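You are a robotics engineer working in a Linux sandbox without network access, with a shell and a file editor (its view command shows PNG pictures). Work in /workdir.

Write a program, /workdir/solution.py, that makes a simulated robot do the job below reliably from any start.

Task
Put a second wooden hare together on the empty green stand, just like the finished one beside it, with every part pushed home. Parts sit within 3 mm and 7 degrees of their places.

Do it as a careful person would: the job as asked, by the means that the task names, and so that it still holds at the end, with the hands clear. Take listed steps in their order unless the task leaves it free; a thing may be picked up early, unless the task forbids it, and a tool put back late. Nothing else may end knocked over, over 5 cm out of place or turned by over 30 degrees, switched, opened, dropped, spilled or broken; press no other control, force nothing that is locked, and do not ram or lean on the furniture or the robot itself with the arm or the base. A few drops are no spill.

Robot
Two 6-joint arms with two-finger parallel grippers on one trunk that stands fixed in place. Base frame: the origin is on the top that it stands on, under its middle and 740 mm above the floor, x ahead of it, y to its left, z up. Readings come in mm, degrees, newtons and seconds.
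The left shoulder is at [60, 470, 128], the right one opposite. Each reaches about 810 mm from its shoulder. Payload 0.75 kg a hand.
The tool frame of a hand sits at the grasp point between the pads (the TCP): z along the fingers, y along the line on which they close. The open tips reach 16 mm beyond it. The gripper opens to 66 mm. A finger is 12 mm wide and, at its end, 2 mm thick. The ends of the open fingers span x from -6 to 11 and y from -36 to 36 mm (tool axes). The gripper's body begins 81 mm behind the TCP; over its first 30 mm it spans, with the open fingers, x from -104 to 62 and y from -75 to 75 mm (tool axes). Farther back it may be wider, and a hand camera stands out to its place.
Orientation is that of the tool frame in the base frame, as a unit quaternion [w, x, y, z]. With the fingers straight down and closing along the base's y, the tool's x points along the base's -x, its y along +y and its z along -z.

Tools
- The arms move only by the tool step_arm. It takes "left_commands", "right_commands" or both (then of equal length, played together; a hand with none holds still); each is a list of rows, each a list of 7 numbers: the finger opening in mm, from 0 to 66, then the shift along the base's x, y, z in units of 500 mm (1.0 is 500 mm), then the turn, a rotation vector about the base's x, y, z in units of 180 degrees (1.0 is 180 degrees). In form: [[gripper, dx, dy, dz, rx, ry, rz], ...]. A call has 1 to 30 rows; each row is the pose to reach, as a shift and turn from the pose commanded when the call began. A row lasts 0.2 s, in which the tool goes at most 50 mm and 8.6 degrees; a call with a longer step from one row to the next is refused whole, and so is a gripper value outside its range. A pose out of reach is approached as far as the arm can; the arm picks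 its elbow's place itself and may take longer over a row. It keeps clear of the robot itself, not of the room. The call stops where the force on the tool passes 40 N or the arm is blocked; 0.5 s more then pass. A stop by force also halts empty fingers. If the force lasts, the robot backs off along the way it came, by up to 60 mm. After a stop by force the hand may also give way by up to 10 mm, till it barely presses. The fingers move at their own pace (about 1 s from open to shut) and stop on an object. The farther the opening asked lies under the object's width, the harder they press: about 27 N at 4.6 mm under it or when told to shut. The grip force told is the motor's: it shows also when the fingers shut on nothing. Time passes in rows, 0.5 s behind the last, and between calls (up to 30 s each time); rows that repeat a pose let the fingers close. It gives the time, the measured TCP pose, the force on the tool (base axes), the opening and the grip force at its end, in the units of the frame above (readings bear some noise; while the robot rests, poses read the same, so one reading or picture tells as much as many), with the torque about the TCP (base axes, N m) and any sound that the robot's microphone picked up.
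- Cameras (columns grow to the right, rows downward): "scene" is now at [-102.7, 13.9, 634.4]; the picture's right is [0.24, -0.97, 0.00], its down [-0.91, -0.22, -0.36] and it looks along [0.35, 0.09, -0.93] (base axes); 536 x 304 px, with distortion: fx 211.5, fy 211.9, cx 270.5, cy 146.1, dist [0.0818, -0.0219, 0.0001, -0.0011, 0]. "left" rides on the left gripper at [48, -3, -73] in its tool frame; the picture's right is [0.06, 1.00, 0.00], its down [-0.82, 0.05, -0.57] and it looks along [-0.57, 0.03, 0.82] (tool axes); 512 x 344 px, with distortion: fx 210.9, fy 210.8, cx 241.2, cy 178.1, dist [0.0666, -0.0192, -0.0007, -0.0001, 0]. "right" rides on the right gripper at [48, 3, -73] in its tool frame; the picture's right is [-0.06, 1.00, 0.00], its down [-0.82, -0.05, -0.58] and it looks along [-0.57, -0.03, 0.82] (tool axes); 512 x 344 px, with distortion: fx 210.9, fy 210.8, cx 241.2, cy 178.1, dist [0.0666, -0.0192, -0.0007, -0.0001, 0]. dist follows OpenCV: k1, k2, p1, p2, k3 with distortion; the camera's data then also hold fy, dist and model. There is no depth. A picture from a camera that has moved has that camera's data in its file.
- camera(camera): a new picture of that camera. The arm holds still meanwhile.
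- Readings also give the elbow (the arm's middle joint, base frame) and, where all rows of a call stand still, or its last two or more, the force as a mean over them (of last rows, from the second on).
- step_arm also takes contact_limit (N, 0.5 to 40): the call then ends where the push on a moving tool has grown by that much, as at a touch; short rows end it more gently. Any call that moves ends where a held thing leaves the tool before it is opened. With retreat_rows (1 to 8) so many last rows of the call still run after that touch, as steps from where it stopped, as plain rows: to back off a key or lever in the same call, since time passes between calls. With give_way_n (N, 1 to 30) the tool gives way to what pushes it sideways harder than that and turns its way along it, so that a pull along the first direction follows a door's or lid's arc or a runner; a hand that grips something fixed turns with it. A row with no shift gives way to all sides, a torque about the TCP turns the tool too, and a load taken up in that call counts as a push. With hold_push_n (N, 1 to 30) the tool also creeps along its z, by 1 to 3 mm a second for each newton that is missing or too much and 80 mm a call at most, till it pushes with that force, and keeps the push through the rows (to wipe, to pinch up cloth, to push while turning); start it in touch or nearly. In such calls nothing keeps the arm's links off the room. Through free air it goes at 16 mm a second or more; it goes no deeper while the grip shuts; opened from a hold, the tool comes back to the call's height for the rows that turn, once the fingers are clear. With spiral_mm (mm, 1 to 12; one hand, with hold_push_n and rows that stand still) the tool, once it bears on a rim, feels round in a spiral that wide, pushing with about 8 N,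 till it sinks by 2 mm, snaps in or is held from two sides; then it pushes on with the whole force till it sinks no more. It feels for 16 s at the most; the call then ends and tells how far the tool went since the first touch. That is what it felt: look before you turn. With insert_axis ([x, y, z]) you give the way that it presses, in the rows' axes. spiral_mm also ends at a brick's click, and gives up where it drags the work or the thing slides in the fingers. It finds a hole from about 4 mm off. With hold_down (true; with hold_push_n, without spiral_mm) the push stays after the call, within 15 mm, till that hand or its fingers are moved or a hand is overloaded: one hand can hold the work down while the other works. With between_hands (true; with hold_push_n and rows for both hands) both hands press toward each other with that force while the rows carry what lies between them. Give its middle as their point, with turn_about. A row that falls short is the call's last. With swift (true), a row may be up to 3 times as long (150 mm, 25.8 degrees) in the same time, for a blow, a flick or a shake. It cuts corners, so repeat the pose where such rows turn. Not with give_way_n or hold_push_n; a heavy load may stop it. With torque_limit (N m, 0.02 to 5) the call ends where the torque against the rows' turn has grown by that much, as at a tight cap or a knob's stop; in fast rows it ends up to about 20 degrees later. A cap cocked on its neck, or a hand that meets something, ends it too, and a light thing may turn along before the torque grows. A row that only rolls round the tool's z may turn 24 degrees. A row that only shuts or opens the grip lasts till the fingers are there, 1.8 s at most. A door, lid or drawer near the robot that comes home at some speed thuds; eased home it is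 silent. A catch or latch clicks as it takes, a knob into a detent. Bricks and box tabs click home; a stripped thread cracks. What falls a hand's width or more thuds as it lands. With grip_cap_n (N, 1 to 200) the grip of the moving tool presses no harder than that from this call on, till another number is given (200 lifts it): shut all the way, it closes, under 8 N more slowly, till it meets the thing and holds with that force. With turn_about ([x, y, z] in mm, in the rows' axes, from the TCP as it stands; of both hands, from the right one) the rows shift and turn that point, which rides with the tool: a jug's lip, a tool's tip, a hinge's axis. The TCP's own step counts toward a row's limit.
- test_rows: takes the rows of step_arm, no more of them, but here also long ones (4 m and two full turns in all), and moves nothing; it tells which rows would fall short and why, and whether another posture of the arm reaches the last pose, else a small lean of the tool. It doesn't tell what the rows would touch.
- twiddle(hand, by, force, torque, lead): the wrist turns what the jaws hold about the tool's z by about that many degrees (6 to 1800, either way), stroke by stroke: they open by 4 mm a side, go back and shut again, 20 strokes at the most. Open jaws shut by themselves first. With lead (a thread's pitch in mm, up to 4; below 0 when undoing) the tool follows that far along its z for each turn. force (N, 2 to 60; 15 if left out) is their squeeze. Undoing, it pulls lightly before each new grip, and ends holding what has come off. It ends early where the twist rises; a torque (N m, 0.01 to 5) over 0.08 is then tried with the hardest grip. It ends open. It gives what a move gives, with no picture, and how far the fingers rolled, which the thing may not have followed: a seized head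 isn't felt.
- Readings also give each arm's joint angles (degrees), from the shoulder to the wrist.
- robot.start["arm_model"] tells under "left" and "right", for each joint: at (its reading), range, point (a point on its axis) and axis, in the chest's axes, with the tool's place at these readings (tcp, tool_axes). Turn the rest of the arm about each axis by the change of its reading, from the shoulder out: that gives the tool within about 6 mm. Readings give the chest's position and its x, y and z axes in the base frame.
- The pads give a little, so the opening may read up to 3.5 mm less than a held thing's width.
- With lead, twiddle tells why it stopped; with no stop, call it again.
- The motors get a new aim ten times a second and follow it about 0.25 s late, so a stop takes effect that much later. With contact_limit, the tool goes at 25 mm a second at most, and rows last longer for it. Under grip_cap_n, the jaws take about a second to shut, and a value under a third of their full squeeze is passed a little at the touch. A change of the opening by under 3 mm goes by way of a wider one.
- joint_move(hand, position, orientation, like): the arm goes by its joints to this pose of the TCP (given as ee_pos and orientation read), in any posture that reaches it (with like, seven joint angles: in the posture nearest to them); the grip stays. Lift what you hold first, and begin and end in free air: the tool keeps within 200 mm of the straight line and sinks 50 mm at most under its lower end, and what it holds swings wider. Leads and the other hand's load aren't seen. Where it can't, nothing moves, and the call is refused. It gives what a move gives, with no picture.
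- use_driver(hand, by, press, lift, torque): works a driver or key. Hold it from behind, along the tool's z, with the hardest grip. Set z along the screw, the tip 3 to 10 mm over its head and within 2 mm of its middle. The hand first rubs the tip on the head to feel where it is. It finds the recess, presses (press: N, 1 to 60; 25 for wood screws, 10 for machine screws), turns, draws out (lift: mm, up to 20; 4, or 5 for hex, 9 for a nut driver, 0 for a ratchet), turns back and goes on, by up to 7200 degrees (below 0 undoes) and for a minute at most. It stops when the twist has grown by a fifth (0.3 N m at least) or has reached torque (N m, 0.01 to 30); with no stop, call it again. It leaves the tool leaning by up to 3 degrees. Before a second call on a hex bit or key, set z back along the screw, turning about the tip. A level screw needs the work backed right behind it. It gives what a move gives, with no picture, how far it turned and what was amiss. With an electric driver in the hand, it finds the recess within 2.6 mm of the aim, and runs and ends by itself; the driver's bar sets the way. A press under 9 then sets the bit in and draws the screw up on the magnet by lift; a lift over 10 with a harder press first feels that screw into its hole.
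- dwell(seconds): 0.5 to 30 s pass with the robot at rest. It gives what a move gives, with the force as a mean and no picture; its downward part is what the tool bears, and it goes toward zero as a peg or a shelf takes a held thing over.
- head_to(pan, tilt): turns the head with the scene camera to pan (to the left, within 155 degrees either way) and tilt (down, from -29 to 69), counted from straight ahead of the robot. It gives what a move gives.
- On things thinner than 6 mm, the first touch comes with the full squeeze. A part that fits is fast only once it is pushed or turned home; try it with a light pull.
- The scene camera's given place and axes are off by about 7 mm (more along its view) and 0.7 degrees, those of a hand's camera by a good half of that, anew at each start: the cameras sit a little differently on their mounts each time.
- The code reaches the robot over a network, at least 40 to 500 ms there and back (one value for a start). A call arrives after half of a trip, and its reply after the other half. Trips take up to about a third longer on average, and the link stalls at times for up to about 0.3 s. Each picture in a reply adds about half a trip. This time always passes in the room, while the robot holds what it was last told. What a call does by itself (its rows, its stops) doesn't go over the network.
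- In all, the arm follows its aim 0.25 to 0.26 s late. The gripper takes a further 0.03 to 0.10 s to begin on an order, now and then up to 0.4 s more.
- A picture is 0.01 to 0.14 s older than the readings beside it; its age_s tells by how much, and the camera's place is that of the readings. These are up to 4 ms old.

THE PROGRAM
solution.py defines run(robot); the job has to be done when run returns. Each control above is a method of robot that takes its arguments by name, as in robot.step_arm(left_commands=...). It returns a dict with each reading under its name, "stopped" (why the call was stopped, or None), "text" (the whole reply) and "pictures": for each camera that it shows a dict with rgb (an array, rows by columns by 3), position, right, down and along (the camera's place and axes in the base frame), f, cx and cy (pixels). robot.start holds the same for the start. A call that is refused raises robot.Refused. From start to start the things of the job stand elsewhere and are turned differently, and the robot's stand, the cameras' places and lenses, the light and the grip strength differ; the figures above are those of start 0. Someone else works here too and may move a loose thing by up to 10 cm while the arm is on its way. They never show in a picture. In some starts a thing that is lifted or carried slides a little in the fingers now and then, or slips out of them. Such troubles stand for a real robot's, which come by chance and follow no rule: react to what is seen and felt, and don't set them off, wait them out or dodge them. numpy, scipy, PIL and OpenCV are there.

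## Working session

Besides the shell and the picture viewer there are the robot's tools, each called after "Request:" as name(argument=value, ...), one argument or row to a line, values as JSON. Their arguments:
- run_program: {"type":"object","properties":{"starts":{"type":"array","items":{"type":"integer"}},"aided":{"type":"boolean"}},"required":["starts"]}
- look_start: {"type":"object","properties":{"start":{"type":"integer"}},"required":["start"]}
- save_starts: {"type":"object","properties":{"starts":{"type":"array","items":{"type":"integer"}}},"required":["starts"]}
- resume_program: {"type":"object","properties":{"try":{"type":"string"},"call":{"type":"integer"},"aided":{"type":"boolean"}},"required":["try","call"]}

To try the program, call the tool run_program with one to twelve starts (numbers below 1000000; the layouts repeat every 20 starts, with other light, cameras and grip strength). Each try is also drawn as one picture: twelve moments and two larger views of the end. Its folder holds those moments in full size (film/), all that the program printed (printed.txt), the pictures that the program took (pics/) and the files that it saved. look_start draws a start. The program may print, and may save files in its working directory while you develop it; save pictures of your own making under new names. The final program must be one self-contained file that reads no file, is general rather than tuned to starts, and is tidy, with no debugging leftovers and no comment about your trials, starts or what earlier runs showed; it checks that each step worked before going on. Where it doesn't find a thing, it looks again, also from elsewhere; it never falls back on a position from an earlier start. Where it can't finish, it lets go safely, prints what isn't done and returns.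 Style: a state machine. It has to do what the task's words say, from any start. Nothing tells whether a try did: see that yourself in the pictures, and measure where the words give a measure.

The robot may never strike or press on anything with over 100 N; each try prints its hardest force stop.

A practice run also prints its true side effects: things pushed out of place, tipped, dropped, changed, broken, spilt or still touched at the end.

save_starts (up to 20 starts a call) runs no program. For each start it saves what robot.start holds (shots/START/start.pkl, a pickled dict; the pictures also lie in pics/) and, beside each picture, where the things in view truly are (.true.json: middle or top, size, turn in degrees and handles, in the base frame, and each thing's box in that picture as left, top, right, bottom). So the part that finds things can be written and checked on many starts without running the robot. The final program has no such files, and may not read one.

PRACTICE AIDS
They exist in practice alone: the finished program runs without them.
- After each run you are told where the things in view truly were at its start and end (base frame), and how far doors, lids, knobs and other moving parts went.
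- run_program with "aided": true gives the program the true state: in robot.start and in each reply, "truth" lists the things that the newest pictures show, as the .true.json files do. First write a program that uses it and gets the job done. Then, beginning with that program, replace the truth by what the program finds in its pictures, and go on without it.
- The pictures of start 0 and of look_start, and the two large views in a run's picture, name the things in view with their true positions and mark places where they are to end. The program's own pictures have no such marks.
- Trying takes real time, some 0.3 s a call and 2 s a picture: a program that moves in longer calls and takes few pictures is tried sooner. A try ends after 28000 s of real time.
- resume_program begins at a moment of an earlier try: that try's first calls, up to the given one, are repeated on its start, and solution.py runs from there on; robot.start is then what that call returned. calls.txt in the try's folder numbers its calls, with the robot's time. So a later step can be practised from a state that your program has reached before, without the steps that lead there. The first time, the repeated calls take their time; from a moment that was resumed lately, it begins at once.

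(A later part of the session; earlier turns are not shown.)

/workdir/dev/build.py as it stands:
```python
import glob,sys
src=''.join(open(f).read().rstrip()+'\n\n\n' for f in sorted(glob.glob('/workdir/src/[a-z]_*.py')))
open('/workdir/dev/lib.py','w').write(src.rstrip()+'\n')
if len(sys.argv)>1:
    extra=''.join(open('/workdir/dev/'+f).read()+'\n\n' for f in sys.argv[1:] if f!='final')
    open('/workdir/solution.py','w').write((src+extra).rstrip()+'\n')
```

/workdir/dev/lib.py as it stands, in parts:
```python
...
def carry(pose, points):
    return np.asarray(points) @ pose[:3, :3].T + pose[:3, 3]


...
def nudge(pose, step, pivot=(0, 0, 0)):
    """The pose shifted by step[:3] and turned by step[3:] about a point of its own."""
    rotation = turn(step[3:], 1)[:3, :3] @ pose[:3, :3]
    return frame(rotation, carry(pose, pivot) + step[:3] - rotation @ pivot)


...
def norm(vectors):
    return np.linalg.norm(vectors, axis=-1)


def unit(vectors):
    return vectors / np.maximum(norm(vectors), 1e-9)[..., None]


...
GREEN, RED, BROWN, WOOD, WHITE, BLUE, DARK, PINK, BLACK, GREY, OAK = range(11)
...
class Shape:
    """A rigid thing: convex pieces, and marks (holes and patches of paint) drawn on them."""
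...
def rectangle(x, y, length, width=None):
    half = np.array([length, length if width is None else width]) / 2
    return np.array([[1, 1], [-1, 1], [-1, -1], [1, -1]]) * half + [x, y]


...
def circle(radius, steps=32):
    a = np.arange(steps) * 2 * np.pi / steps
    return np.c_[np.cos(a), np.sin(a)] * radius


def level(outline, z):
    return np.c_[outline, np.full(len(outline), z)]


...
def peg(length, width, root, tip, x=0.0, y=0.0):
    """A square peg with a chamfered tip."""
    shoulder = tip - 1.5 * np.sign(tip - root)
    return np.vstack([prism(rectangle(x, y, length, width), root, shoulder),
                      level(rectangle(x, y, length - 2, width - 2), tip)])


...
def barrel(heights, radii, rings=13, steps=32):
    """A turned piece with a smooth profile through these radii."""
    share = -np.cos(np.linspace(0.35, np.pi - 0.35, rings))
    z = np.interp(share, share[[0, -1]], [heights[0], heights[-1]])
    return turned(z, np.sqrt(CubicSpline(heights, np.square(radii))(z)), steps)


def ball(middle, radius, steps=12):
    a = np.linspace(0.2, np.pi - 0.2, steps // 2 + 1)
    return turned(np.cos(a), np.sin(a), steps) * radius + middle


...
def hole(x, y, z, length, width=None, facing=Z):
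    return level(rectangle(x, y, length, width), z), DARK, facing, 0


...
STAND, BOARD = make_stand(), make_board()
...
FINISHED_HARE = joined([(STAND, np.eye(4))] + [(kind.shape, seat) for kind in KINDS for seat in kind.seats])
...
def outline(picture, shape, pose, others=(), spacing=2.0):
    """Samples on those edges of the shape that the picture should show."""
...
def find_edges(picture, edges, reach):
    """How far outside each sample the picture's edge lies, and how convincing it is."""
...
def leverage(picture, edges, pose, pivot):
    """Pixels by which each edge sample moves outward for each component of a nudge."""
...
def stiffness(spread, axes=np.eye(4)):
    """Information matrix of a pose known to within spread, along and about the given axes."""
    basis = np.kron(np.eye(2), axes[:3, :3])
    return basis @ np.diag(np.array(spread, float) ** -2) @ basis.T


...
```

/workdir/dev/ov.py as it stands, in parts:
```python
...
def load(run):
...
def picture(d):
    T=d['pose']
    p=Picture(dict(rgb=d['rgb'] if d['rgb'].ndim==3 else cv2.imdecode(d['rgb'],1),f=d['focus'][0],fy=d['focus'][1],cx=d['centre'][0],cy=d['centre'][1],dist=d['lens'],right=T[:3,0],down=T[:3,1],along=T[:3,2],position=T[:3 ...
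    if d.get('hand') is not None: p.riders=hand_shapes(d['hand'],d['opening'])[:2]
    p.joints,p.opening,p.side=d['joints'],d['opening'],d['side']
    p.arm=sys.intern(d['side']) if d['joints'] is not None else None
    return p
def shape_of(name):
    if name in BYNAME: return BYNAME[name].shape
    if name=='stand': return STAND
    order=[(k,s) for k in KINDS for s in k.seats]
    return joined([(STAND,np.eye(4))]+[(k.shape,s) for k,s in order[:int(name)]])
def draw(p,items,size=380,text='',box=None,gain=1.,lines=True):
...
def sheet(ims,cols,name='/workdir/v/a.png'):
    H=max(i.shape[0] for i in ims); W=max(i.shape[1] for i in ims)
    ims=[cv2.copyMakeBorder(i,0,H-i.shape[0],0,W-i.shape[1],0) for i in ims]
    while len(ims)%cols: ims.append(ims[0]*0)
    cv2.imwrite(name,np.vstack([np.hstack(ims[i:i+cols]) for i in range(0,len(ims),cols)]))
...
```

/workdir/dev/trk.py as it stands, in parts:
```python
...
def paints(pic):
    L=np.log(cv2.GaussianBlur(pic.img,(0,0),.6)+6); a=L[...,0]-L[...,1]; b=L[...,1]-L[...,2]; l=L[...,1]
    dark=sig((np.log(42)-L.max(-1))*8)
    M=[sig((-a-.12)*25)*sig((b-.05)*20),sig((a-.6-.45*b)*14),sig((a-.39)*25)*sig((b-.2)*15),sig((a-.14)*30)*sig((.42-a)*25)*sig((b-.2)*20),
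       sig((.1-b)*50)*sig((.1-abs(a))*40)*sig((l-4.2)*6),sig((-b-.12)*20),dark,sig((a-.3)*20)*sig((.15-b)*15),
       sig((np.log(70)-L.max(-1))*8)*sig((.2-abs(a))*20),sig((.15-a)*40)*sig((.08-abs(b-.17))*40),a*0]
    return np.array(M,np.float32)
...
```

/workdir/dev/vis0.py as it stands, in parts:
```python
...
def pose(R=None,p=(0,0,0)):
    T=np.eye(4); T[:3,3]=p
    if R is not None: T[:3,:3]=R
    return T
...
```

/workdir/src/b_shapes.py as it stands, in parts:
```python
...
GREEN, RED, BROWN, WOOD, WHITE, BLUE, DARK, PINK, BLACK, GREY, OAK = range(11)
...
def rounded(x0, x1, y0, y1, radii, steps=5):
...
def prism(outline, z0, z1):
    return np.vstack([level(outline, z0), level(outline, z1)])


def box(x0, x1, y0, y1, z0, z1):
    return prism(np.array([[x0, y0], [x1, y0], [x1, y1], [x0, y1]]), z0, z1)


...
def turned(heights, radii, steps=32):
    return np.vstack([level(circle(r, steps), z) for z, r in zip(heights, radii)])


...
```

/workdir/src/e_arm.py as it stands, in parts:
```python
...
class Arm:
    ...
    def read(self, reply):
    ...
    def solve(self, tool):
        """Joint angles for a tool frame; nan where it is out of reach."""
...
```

View /workdir/v/a.png

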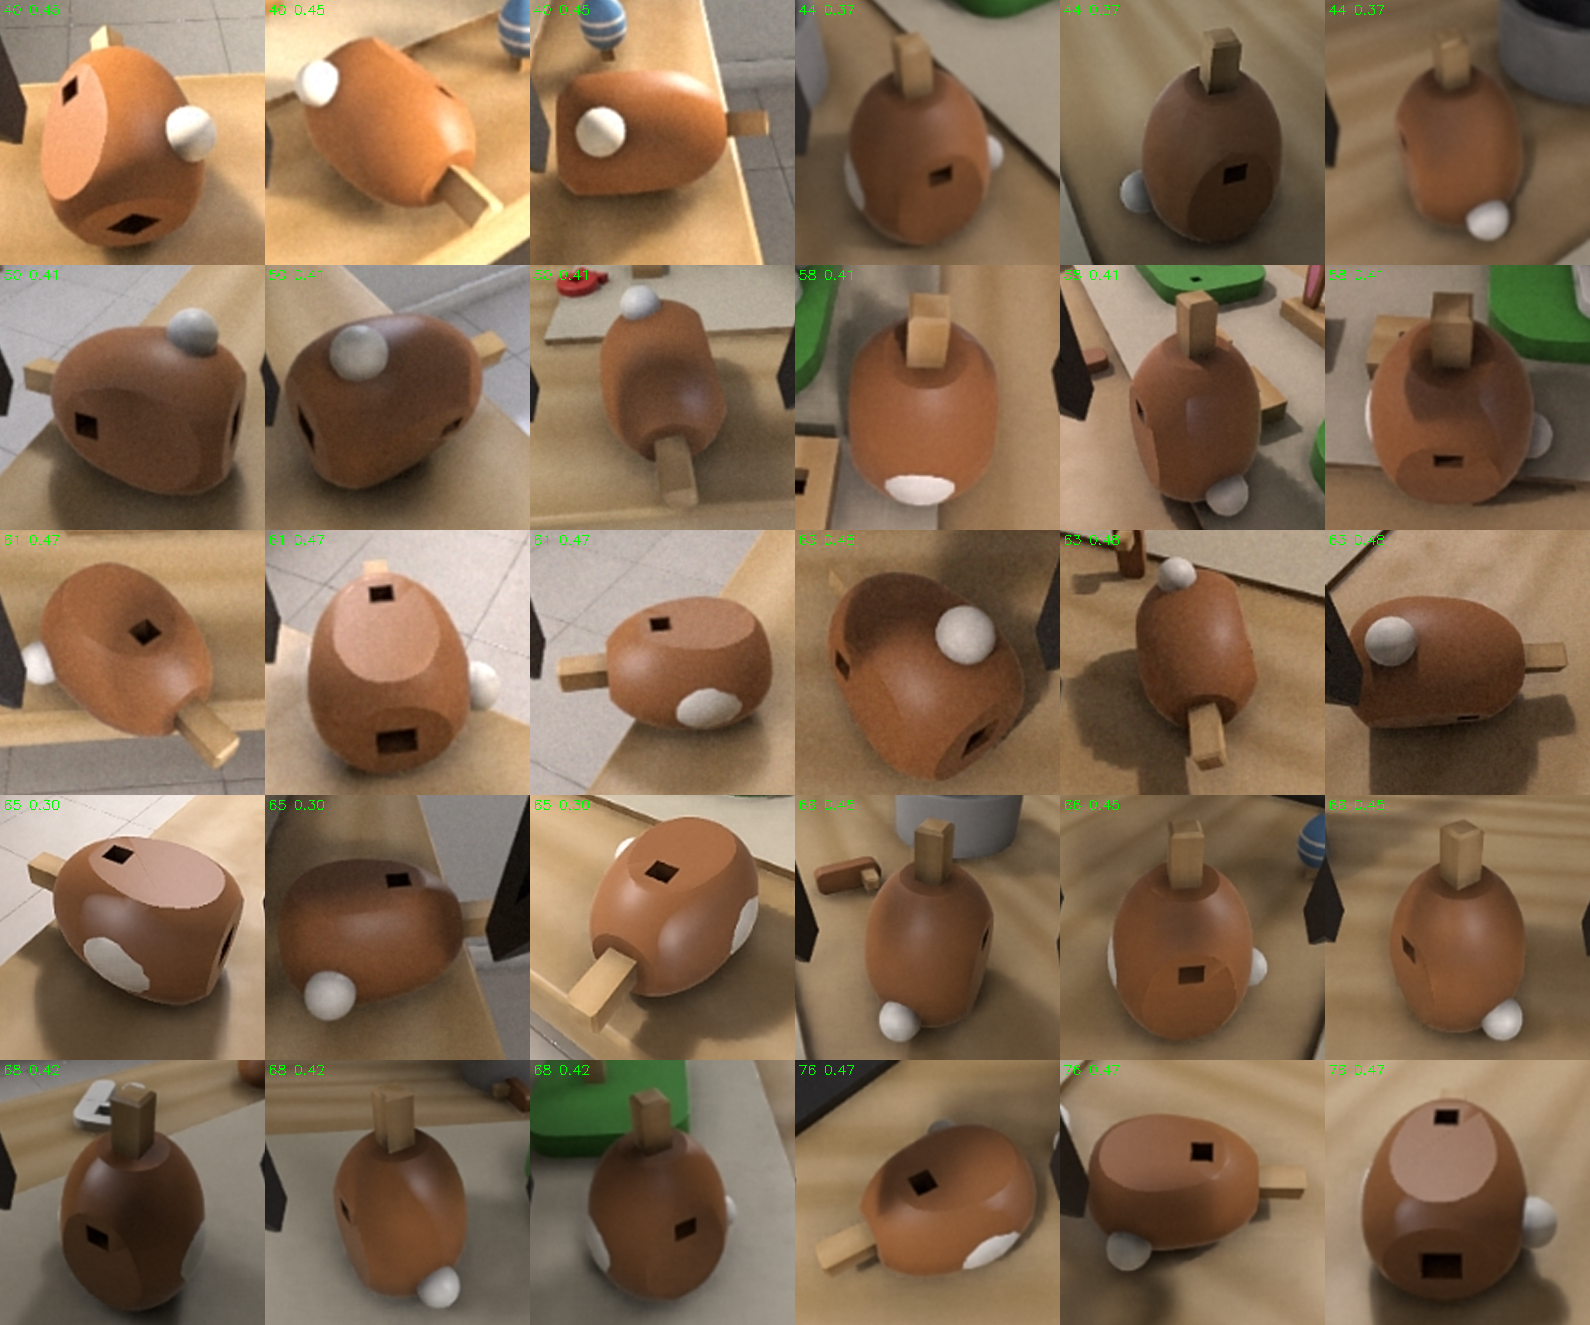

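```bash
cd /workdir/dev; export OMP_NUM_THREADS=1; cat > sf.py <<'E'
from ov import *
def shapefit(make,par,free,obs,reaches=(3,2.5,2,1.5,1.5,1.5),sd=1.5,pose_sd=(10,10,10,5,5,5),cam=1.5):
    """obs: list of dict(pics,pose,others)"""
    p0=dict(par); n=len(free)
    for o in obs: o['off']=np.zeros((len(o['pics']),6))
    for reach in reaches:
        sh=make(par); dV=[]
        for k in free:
            q=dict(par); q[k]+=.05; dV.append((make(q).points-sh.points)/.05)
        dV=np.array(dV); A=np.eye(n)/sd**2; b=np.array([p0[k]-par[k] for k in free])/sd**2; keep=[]; res=[]; mer=[]
        for o in obs:
            m=len(o['pics']); rows=[]; pivot=carry(o['pose'],sh.middle)
            for j,p in enumerate(o['pics']):
                T=nudge(np.eye(4),o['off'][j],pivot)@o['pose']; e=outline(p,sh,T,o.get('others',()),1.5)
                if len(e.points)<5: continue
                lev=leverage(p,e,T,sh.middle); off,q=find_edges(p,e,reach)
                a,c,t=e.ends[:,0].astype(int),e.ends[:,1].astype(int),e.ends[:,2:]
                dP=dV[:,a]*(1-t)+dV[:,c]*t
                L=np.zeros((len(off),n+6+6*m)); L[:,:n]=np.einsum('kni,ni->nk',dP@T[:3,:3].T,lev[:,:3]); L[:,n:n+6]=lev; L[:,n+6+6*j:n+12+6*j]=lev
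                rows.append(np.c_[L,off,q])
            if not rows: keep.append(None); continue
            R=np.vstack(rows); L,off,q=R[:,:-2],R[:,-2],R[:,-1]; s=max(.35,reach/4)
            P=block_diag(stiffness(o.get('sd',pose_sd)),*[stiffness(cam*np.array([1,1,1,.2,.2,.2]))]*m); x0=np.r_[np.zeros(6),o['off'].ravel()]; st=np.zeros(len(P))
            for it in range(3):
                w=q/(1+((off-L[:,n:]@st)/(s*1.5))**2)**2/(2*s)**2
                st=np.linalg.solve(L[:,n:].T@(L[:,n:]*w[:,None])+P,L[:,n:].T@(w*off)-P@x0)
            H=L.T@(L*w[:,None]); g=L.T@(w*off); H[n:,n:]+=P; g[n:]-=P@x0
            Hi=np.linalg.inv(H[n:,n:]); A+=H[:n,:n]-H[:n,n:]@Hi@H[n:,:n]; b+=g[:n]-H[:n,n:]@Hi@g[n:]; keep.append((H,g,Hi))
            r=off-L[:,n:]@st; res.append(r[q>.3]); mer.append(np.mean(q*np.exp(-.5*(r/.7)**2)))
        d=np.linalg.solve(A,b)
        for k,v in zip(free,d): par[k]+=v
        for o,K in zip(obs,keep):
            if K is None: continue
            H,g,Hi=K; st=Hi@(g[n:]-H[n:,:n]@d); o['pose']=nudge(o['pose'],st[:6],sh.middle); o['off']+=st[6:].reshape(-1,6)
    print('resid mad',np.median(np.abs(np.concatenate(res))).round(3),'score',np.mean(mer).round(3))
    print(' '.join(f'{k}={par[k]:.2f}({s:.2f})' for k,s in zip(free,np.sqrt(np.diag(np.linalg.inv(A))))))
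    return par
def observations(name,least=.25,file='id1.pkl'):
    R=[r for r in pickle.load(open(file,'rb')) if r['name']==name and r['score']>least]; obs=[]; C={}
    for r in R:
        if r['run'] not in C: C={r['run']:load(r['run'])}
        D=C[r['run']]; pics=[picture(D['pics'][i]) for i in r['idx']]
        for p in pics: p.paints=p.paints.astype(np.float32)
        obs.append(dict(pics=pics,pose=r['pose'],others=[(STAND,D['stand']),(FINISHED_HARE,D['model']),(BOARD,D['board'])][:3 if name=='ear' else 2]))
    return obs
def show(make,par,obs,size=265,step=1,cols=None):
    sh=make(par); ims=[]
    for o in obs:
        for p,off in zip(o['pics'],o['off']): ims.append(draw(p,[(sh,nudge(np.eye(4),off,carry(o['pose'],sh.middle))@o['pose'])],size))
    sheet(ims[::step],cols or 1600//size)
E
cat > sf_body.py <<'E'
from sf import *
def make(p):
    zs=np.array([0,6,16,28,40,50,58,64])*p['H']/64; rs=[p['r%d'%i] for i in range(8)]
    trunk=barrel(zs,rs,15,40); trunk[:,1]=trunk[:,1].clip(-p['w'],p['w'])
    belly=circle(1,20)*[p['by'],p['bh']]+[0,p['bz']]
    belly=np.c_[np.sqrt(CubicSpline(zs,np.square(rs))(belly[:,1])+2*27*p['bo']-belly[:,0]**2),belly]
    sides=[(level(rectangle(p['hx'],p['hz'],p['hs']),p['w']*side)[:,[0,2,1]],DARK,side*Y,0) for side in (1,-1)]
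    return Shape([(trunk,BROWN),(peg(p['n'],p['n'],p['H'],p['top']),WOOD),(ball((p['tx'],0,p['tz']),p['tr'],20),WHITE)],
      [hole(0,0,0,p['b'],facing=-Z),(belly,WHITE,unit(belly*[1,1,0]),0),*sides])
par=dict(H=64,w=22,by=10.2,bh=12.2,bz=27,bo=.2,hx=0,hz=42,hs=8.6,n=9.7,top=84,tx=-27.2,tz=15.8,tr=8,b=12.4)
par.update({'r%d'%i:r for i,r in enumerate((16.3,22,25.6,26.1,25,21.7,16.5,10.3))})
obs=observations('body')
shapefit(make,par,[k for k in par if k not in ()],obs,reaches=(3,3,2.5,2,2,1.5,1.5,1.5))
show(make,par,obs,320,2)
E
time python sf_body.py
```

```text
resid mad 0.155 score 0.507
H=63.99(0.17) w=22.06(0.06) by=10.67(0.15) bh=12.22(0.14) bz=27.63(0.17) bo=-0.15(0.09) hx=-0.02(0.07) hz=41.96(0.13) hs=8.08(0.07) n=10.03(0.05) top=83.79(0.22) tx=-28.07(0.10) tz=16.05(0.10) tr=8.05(0.04) b=12.01(0.17) r0=16.93(0.14) r1=22.77(0.08) r2=26.52(0.08) r3=27.22(0.08) r4=25.75(0.08) r5=22.75(0.07) r6=17.97(0.07) r7=11.67(0.14)
real	0m8.499s
user	0m7.518s
sys	0m0.983s
```

View /workdir/v/a.png

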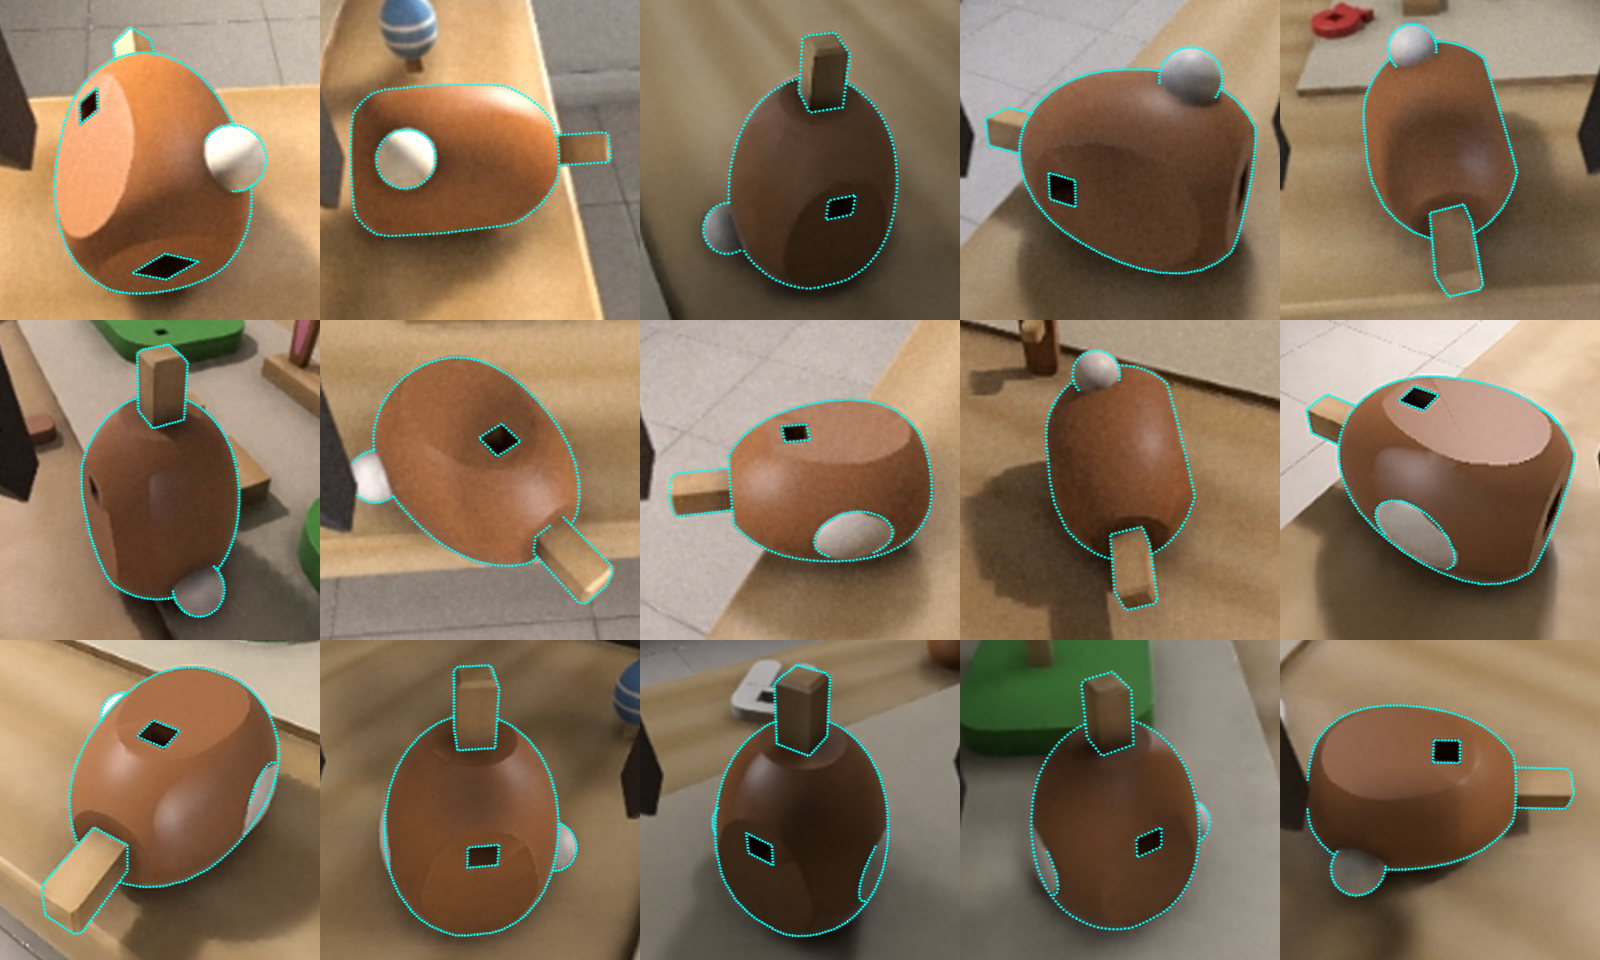

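```bash
cd /workdir/dev; export OMP_NUM_THREADS=1; cat > show2.py <<'E'
from ov import *
R=pickle.load(open(sys.argv[1],'rb')); ims=[]; C={}
for name in sys.argv[2].split(','):
    L=[]
    for r in R:
        if r['name']==name:
            if r['run'] not in C: C[r['run']]=load(r['run'])
            D=C[r['run']]
            for i in r['idx']:
                p=picture(D['pics'][i]); d=norm(p.pose[:3,3]-r['pose'][:3,3])
                e=outline(p,shape_of(name),r['pose'])
                if len(e.points)>10:
                    sharp=np.percentile(np.abs(cv2.Laplacian(cv2.GaussianBlur(p.image.mean(2),(0,0),.7),-1)),99.5)
                    L.append((-sharp/d*(r['score']>.3),len(L),draw(p,[(shape_of(name),r['pose'])],int(sys.argv[4]),r['run'][9:],lines=len(sys.argv)<6)))
    ims+=[x[2] for x in sorted(L)[:int(sys.argv[3])]]
sheet(ims,1600//int(sys.argv[4]))
E
python show2.py id1.pkl egg,arm,head,collar,feet,ear 7 228 bare
```

```text
(no output)
```

View /workdir/v/a.png

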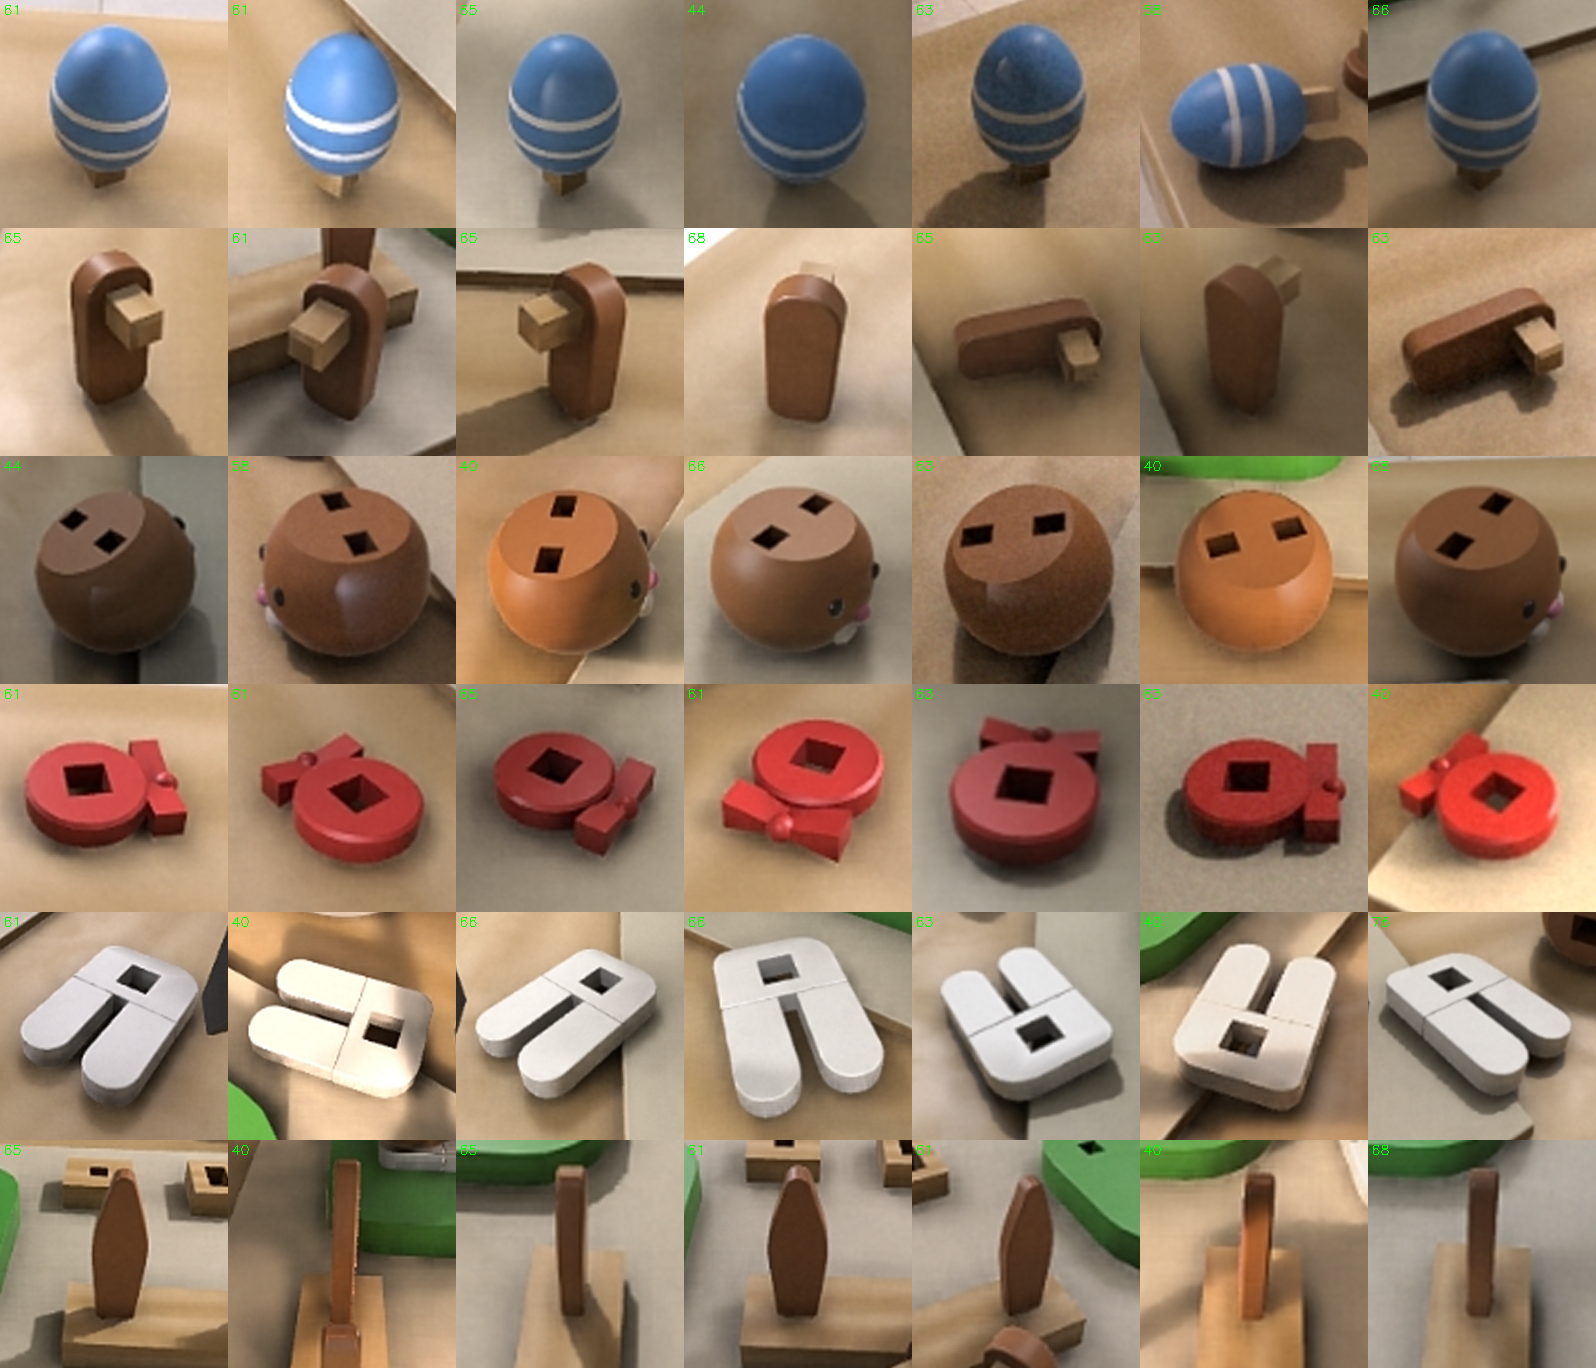

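```bash
cd /workdir/dev; export OMP_NUM_THREADS=1; python - <<'E'
f='/workdir/src/b_shapes.py'; s=open(f).read()
s=s.replace('''def box(x0''','''def slab(outline, z0, z1, bevel=0.7):
    """A prism with bevelled rims."""
    tangents = unit(np.roll(outline, -1, 0) - np.roll(outline, 1, 0))
    normals = tangents[:, ::-1] * [1, -1]
    face = outline - bevel * normals * np.sign(np.sum(normals * (outline - outline.mean(0)), 1))[:, None]
    return np.vstack([prism(face, z0, z1), prism(outline, z0 + bevel, z1 - bevel)])


def box(x0''',1)
open(f,'w').write(s)
E
python build.py; cat > sf_all.py <<'E'
from sf import *
def egg(p):
    zs=p['H']*np.array([0,.1,.25,.45,.65,.85,1]); f=CubicSpline(zs,np.square([p['r%d'%i] for i in range(7)]))
    cuts=[0,p['s0'],p['s1'],p['s2'],p['s3'],p['H']]; pcs=[]
    for i,(a,b,n) in enumerate(zip(cuts,cuts[1:],(5,2,3,2,8))):
        t=np.linspace(0,1,n); t=np.sin(t*np.pi/2) if i==4 else t**1.4 if i==0 else t
        z=a+(b-a)*t; pcs.append((turned(z,np.sqrt(np.maximum(f(z),.3)),28),(BLUE,WHITE)[i%2]))
    return Shape(pcs+[(peg(p['n'],p['n'],0,p['L']),WOOD)])
EGGP=dict(H=33.5,s0=9,s1=11,s2=17,s3=19,n=8.2,L=-10,**{'r%d'%i:r for i,r in enumerate((5,9.5,12.3,13,11.6,8,1.5))})
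def arm(p):
    a=np.linspace(0,np.pi,9); b=np.linspace(0,np.pi/2,4)
    foot=np.c_[p['wb']-p['rb']+p['rb']*np.sin(b),p['z0']+p['rb']-p['rb']*np.cos(b)]
    plate=np.vstack([np.c_[p['w']*np.cos(a),p['zc']+(p['z1']-p['zc'])*np.sin(a)],foot[::-1]*[-1,1],foot])
    return Shape([(slab(plate,0,p['t'],p['b'])[:,[0,2,1]],BROWN),(peg(p['n'],p['n'],0,p['L'])[:,[0,2,1]],WOOD)])
ARMP=dict(w=8.8,zc=1,z1=9,wb=8,rb=4,z0=-31,t=9,b=.7,n=8.2,L=-12.2)
def head(p):
    pieces=[(barrel(np.linspace(0,p['H'],5),[p['r%d'%i] for i in range(5)],11,40),BROWN),(ball((p['nx'],0,p['nz']),p['nr']),PINK)]
    for s in (1,-1):
        pieces+=[(ball((p['cx'],p['cy']*s,p['cz']),np.array([p['ca'],p['cb'],p['cc']])),WHITE),(ball((p['ex'],p['ey']*s,p['ez']),np.array([p['ea'],p['ea'],p['ec']])),DARK)]
    return Shape(pieces,[hole(0,0,0,10.2,facing=-Z),hole(p['hx'],p['hy'],p['H'],p['ha'],p['hb']),hole(p['hx'],-p['hy'],p['H'],p['ha'],p['hb'])])
HEADP=dict(H=34,nx=22.8,nz=14.9,nr=2.6,cx=20.7,cy=3.8,cz=10.3,ca=2.9,cb=5.4,cc=3.6,ex=20.4,ey=8.8,ez=21.8,ea=1.9,ec=2.4,hx=0,hy=9.5,ha=6.2,hb=8.2,**{'r%d'%i:r for i,r in enumerate((13,21,22.9,21.6,16.1))})
def collar(p):
    wing=np.array([[x,y,s*z] for x in (p['x0'],p['x1']) for y,z in ((0,p['z0']),(p['y1'],p['z1'])) for s in (1,-1)])
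    return Shape([(slab(circle(p['r']),-p['h'],p['h'],p['b']),RED),(wing,RED),(wing*[1,-1,1],RED),(ball((p['kx'],0,0),p['kr']),RED)],[hole(0,0,p['h'],p['n']),hole(0,0,-p['h'],p['n'],facing=-Z)])
COLP=dict(x0=14.2,x1=21.2,z0=1.3,y1=13.1,z1=3.9,r=15,h=4,b=.7,kx=19,kr=3.3,n=10.2)
def feet(p):
    toe=rounded(p['xm'],p['x1'],p['yi'],p['w'],(p['rt'],0.5,0.5,p['rt']),4)
    O=[rounded(p['x0'],p['xm'],-p['w'],p['w'],(0.5,p['rh'],p['rh'],0.5),4),toe,toe*[1,-1]]
    return Shape([(slab(o,0,p['h'],p['b']),WHITE) for o in O],[hole(0,0,p['h'],p['n']),hole(0,0,0,p['n'],facing=-Z)])
FEETP=dict(x0=-15,xm=13.5,x1=46,yi=3.2,w=21,rt=8.3,rh=7,h=9,b=.6,n=12.4)
def ear(p):
    def leaf(pr): return np.array(pr+[(-y,z) for y,z in pr[::-1]])
    blade=leaf([(p['w0'],0),(p['w1'],p['z1']),(p['w2'],p['z2']),(p['w3'],p['z3']),(p['w4'],p['L'])])
    inside=leaf([(p['q0'],p['p0']),(p['q1'],p['p1']),(p['q2'],p['p2']),(p['q3'],p['p3'])])
    return Shape([(slab(blade,-p['t'],p['t'],.6)[:,[2,0,1]],BROWN),(peg(5.8,7.8,0,-11),WOOD)],[(level(inside,p['t']+.1)[:,[2,0,1]],PINK,X,0)])
EARP=dict(w0=5.9,w1=8,z1=24.5,w2=7.6,z2=32,w3=3,z3=49,w4=1.2,L=52,t=3,q0=2.1,p0=8,q1=4.5,p1=27,q2=3.9,p2=33,q3=.9,p3=45)
ALL=dict(egg=(egg,EGGP,('L',)),arm=(arm,ARMP,()),head=(head,HEADP,('H',)),collar=(collar,COLP,('h',)),feet=(feet,FEETP,('xm','h')),ear=(ear,EARP,('L','z2','p2')))
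if __name__=='__main__':
  ims=[]
  for name in sys.argv[1].split(','):
    make,par,fixed=ALL[name]; obs=observations(name,.3); print(name)
    shapefit(make,par,[k for k in par if k not in fixed],obs,reaches=(3,3,2.5,2,2,1.5,1.5,1.5),pose_sd=(10,10,10,2,2,5))
    sh=make(par); L=[draw(p,[(sh,nudge(np.eye(4),off,carry(o['pose'],sh.middle))@o['pose'])],228) for o in obs for p,off in zip(o['pics'],o['off'])]
    ims+=L[::len(L)//7][:7]; del obs
  sheet(ims,7)
E
time python sf_all.py egg,arm,head,collar,feet,ear
```

```text
egg
resid mad 0.148 score 0.471
H=33.44(0.34) s0=10.72(0.17) s1=13.15(0.17) s2=18.98(0.17) s3=21.15(0.17) n=8.65(0.19) r0=5.88(0.34) r1=9.73(0.11) r2=12.00(0.07) r3=12.93(0.05) r4=11.84(0.07) r5=8.62(0.19) r6=2.06(0.99)
arm
resid mad 0.129 score 0.513
w=8.56(0.05) zc=1.28(0.19) z1=9.00(0.08) wb=7.91(0.05) rb=4.55(0.20) z0=-30.72(0.11) t=8.77(0.08) b=0.59(0.07) n=8.03(0.05) L=-11.98(0.08)
head
resid mad 0.138 score 0.58
nx=22.27(0.20) nz=14.99(0.23) nr=2.91(0.14) cx=20.87(0.29) cy=3.82(0.25) cz=10.74(0.27) ca=2.83(0.34) cb=5.33(0.32) cc=3.74(0.30) ex=20.13(0.14) ey=8.70(0.09) ez=22.03(0.19) ea=1.85(0.11) ec=2.38(0.18) hx=0.04(0.12) hy=9.53(0.04) ha=6.06(0.06) hb=8.08(0.07) r0=14.54(0.32) r1=21.35(0.09) r2=22.79(0.07) r3=21.54(0.06) r4=15.95(0.08)
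collar
resid mad 0.104 score 0.701
x0=13.48(0.09) x1=20.92(0.08) z0=1.22(0.16) y1=12.99(0.05) z1=3.74(0.06) r=14.92(0.05) b=0.99(0.06) kx=19.83(0.27) kr=3.09(0.20) n=10.02(0.05)
feet
resid mad 0.099 score 0.528
x0=-14.95(0.07) x1=46.02(0.14) yi=3.00(0.03) w=20.97(0.06) rt=8.39(0.14) rh=6.59(0.18) b=0.47(0.05) n=12.01(0.05)
ear
resid mad 0.138 score 0.672
w0=5.80(0.05) w1=7.94(0.04) z1=25.08(0.46) w2=7.50(0.04) w3=2.70(0.07) z3=50.11(0.19) w4=0.66(0.18) t=2.93(0.02) q0=2.10(0.08) p0=7.71(0.17) q1=4.48(0.07) p1=27.20(0.51) q2=3.78(0.07) q3=0.90(0.08) p3=44.60(0.19)
real	0m32.936s
user	0m30.908s
sys	0m2.017s
```

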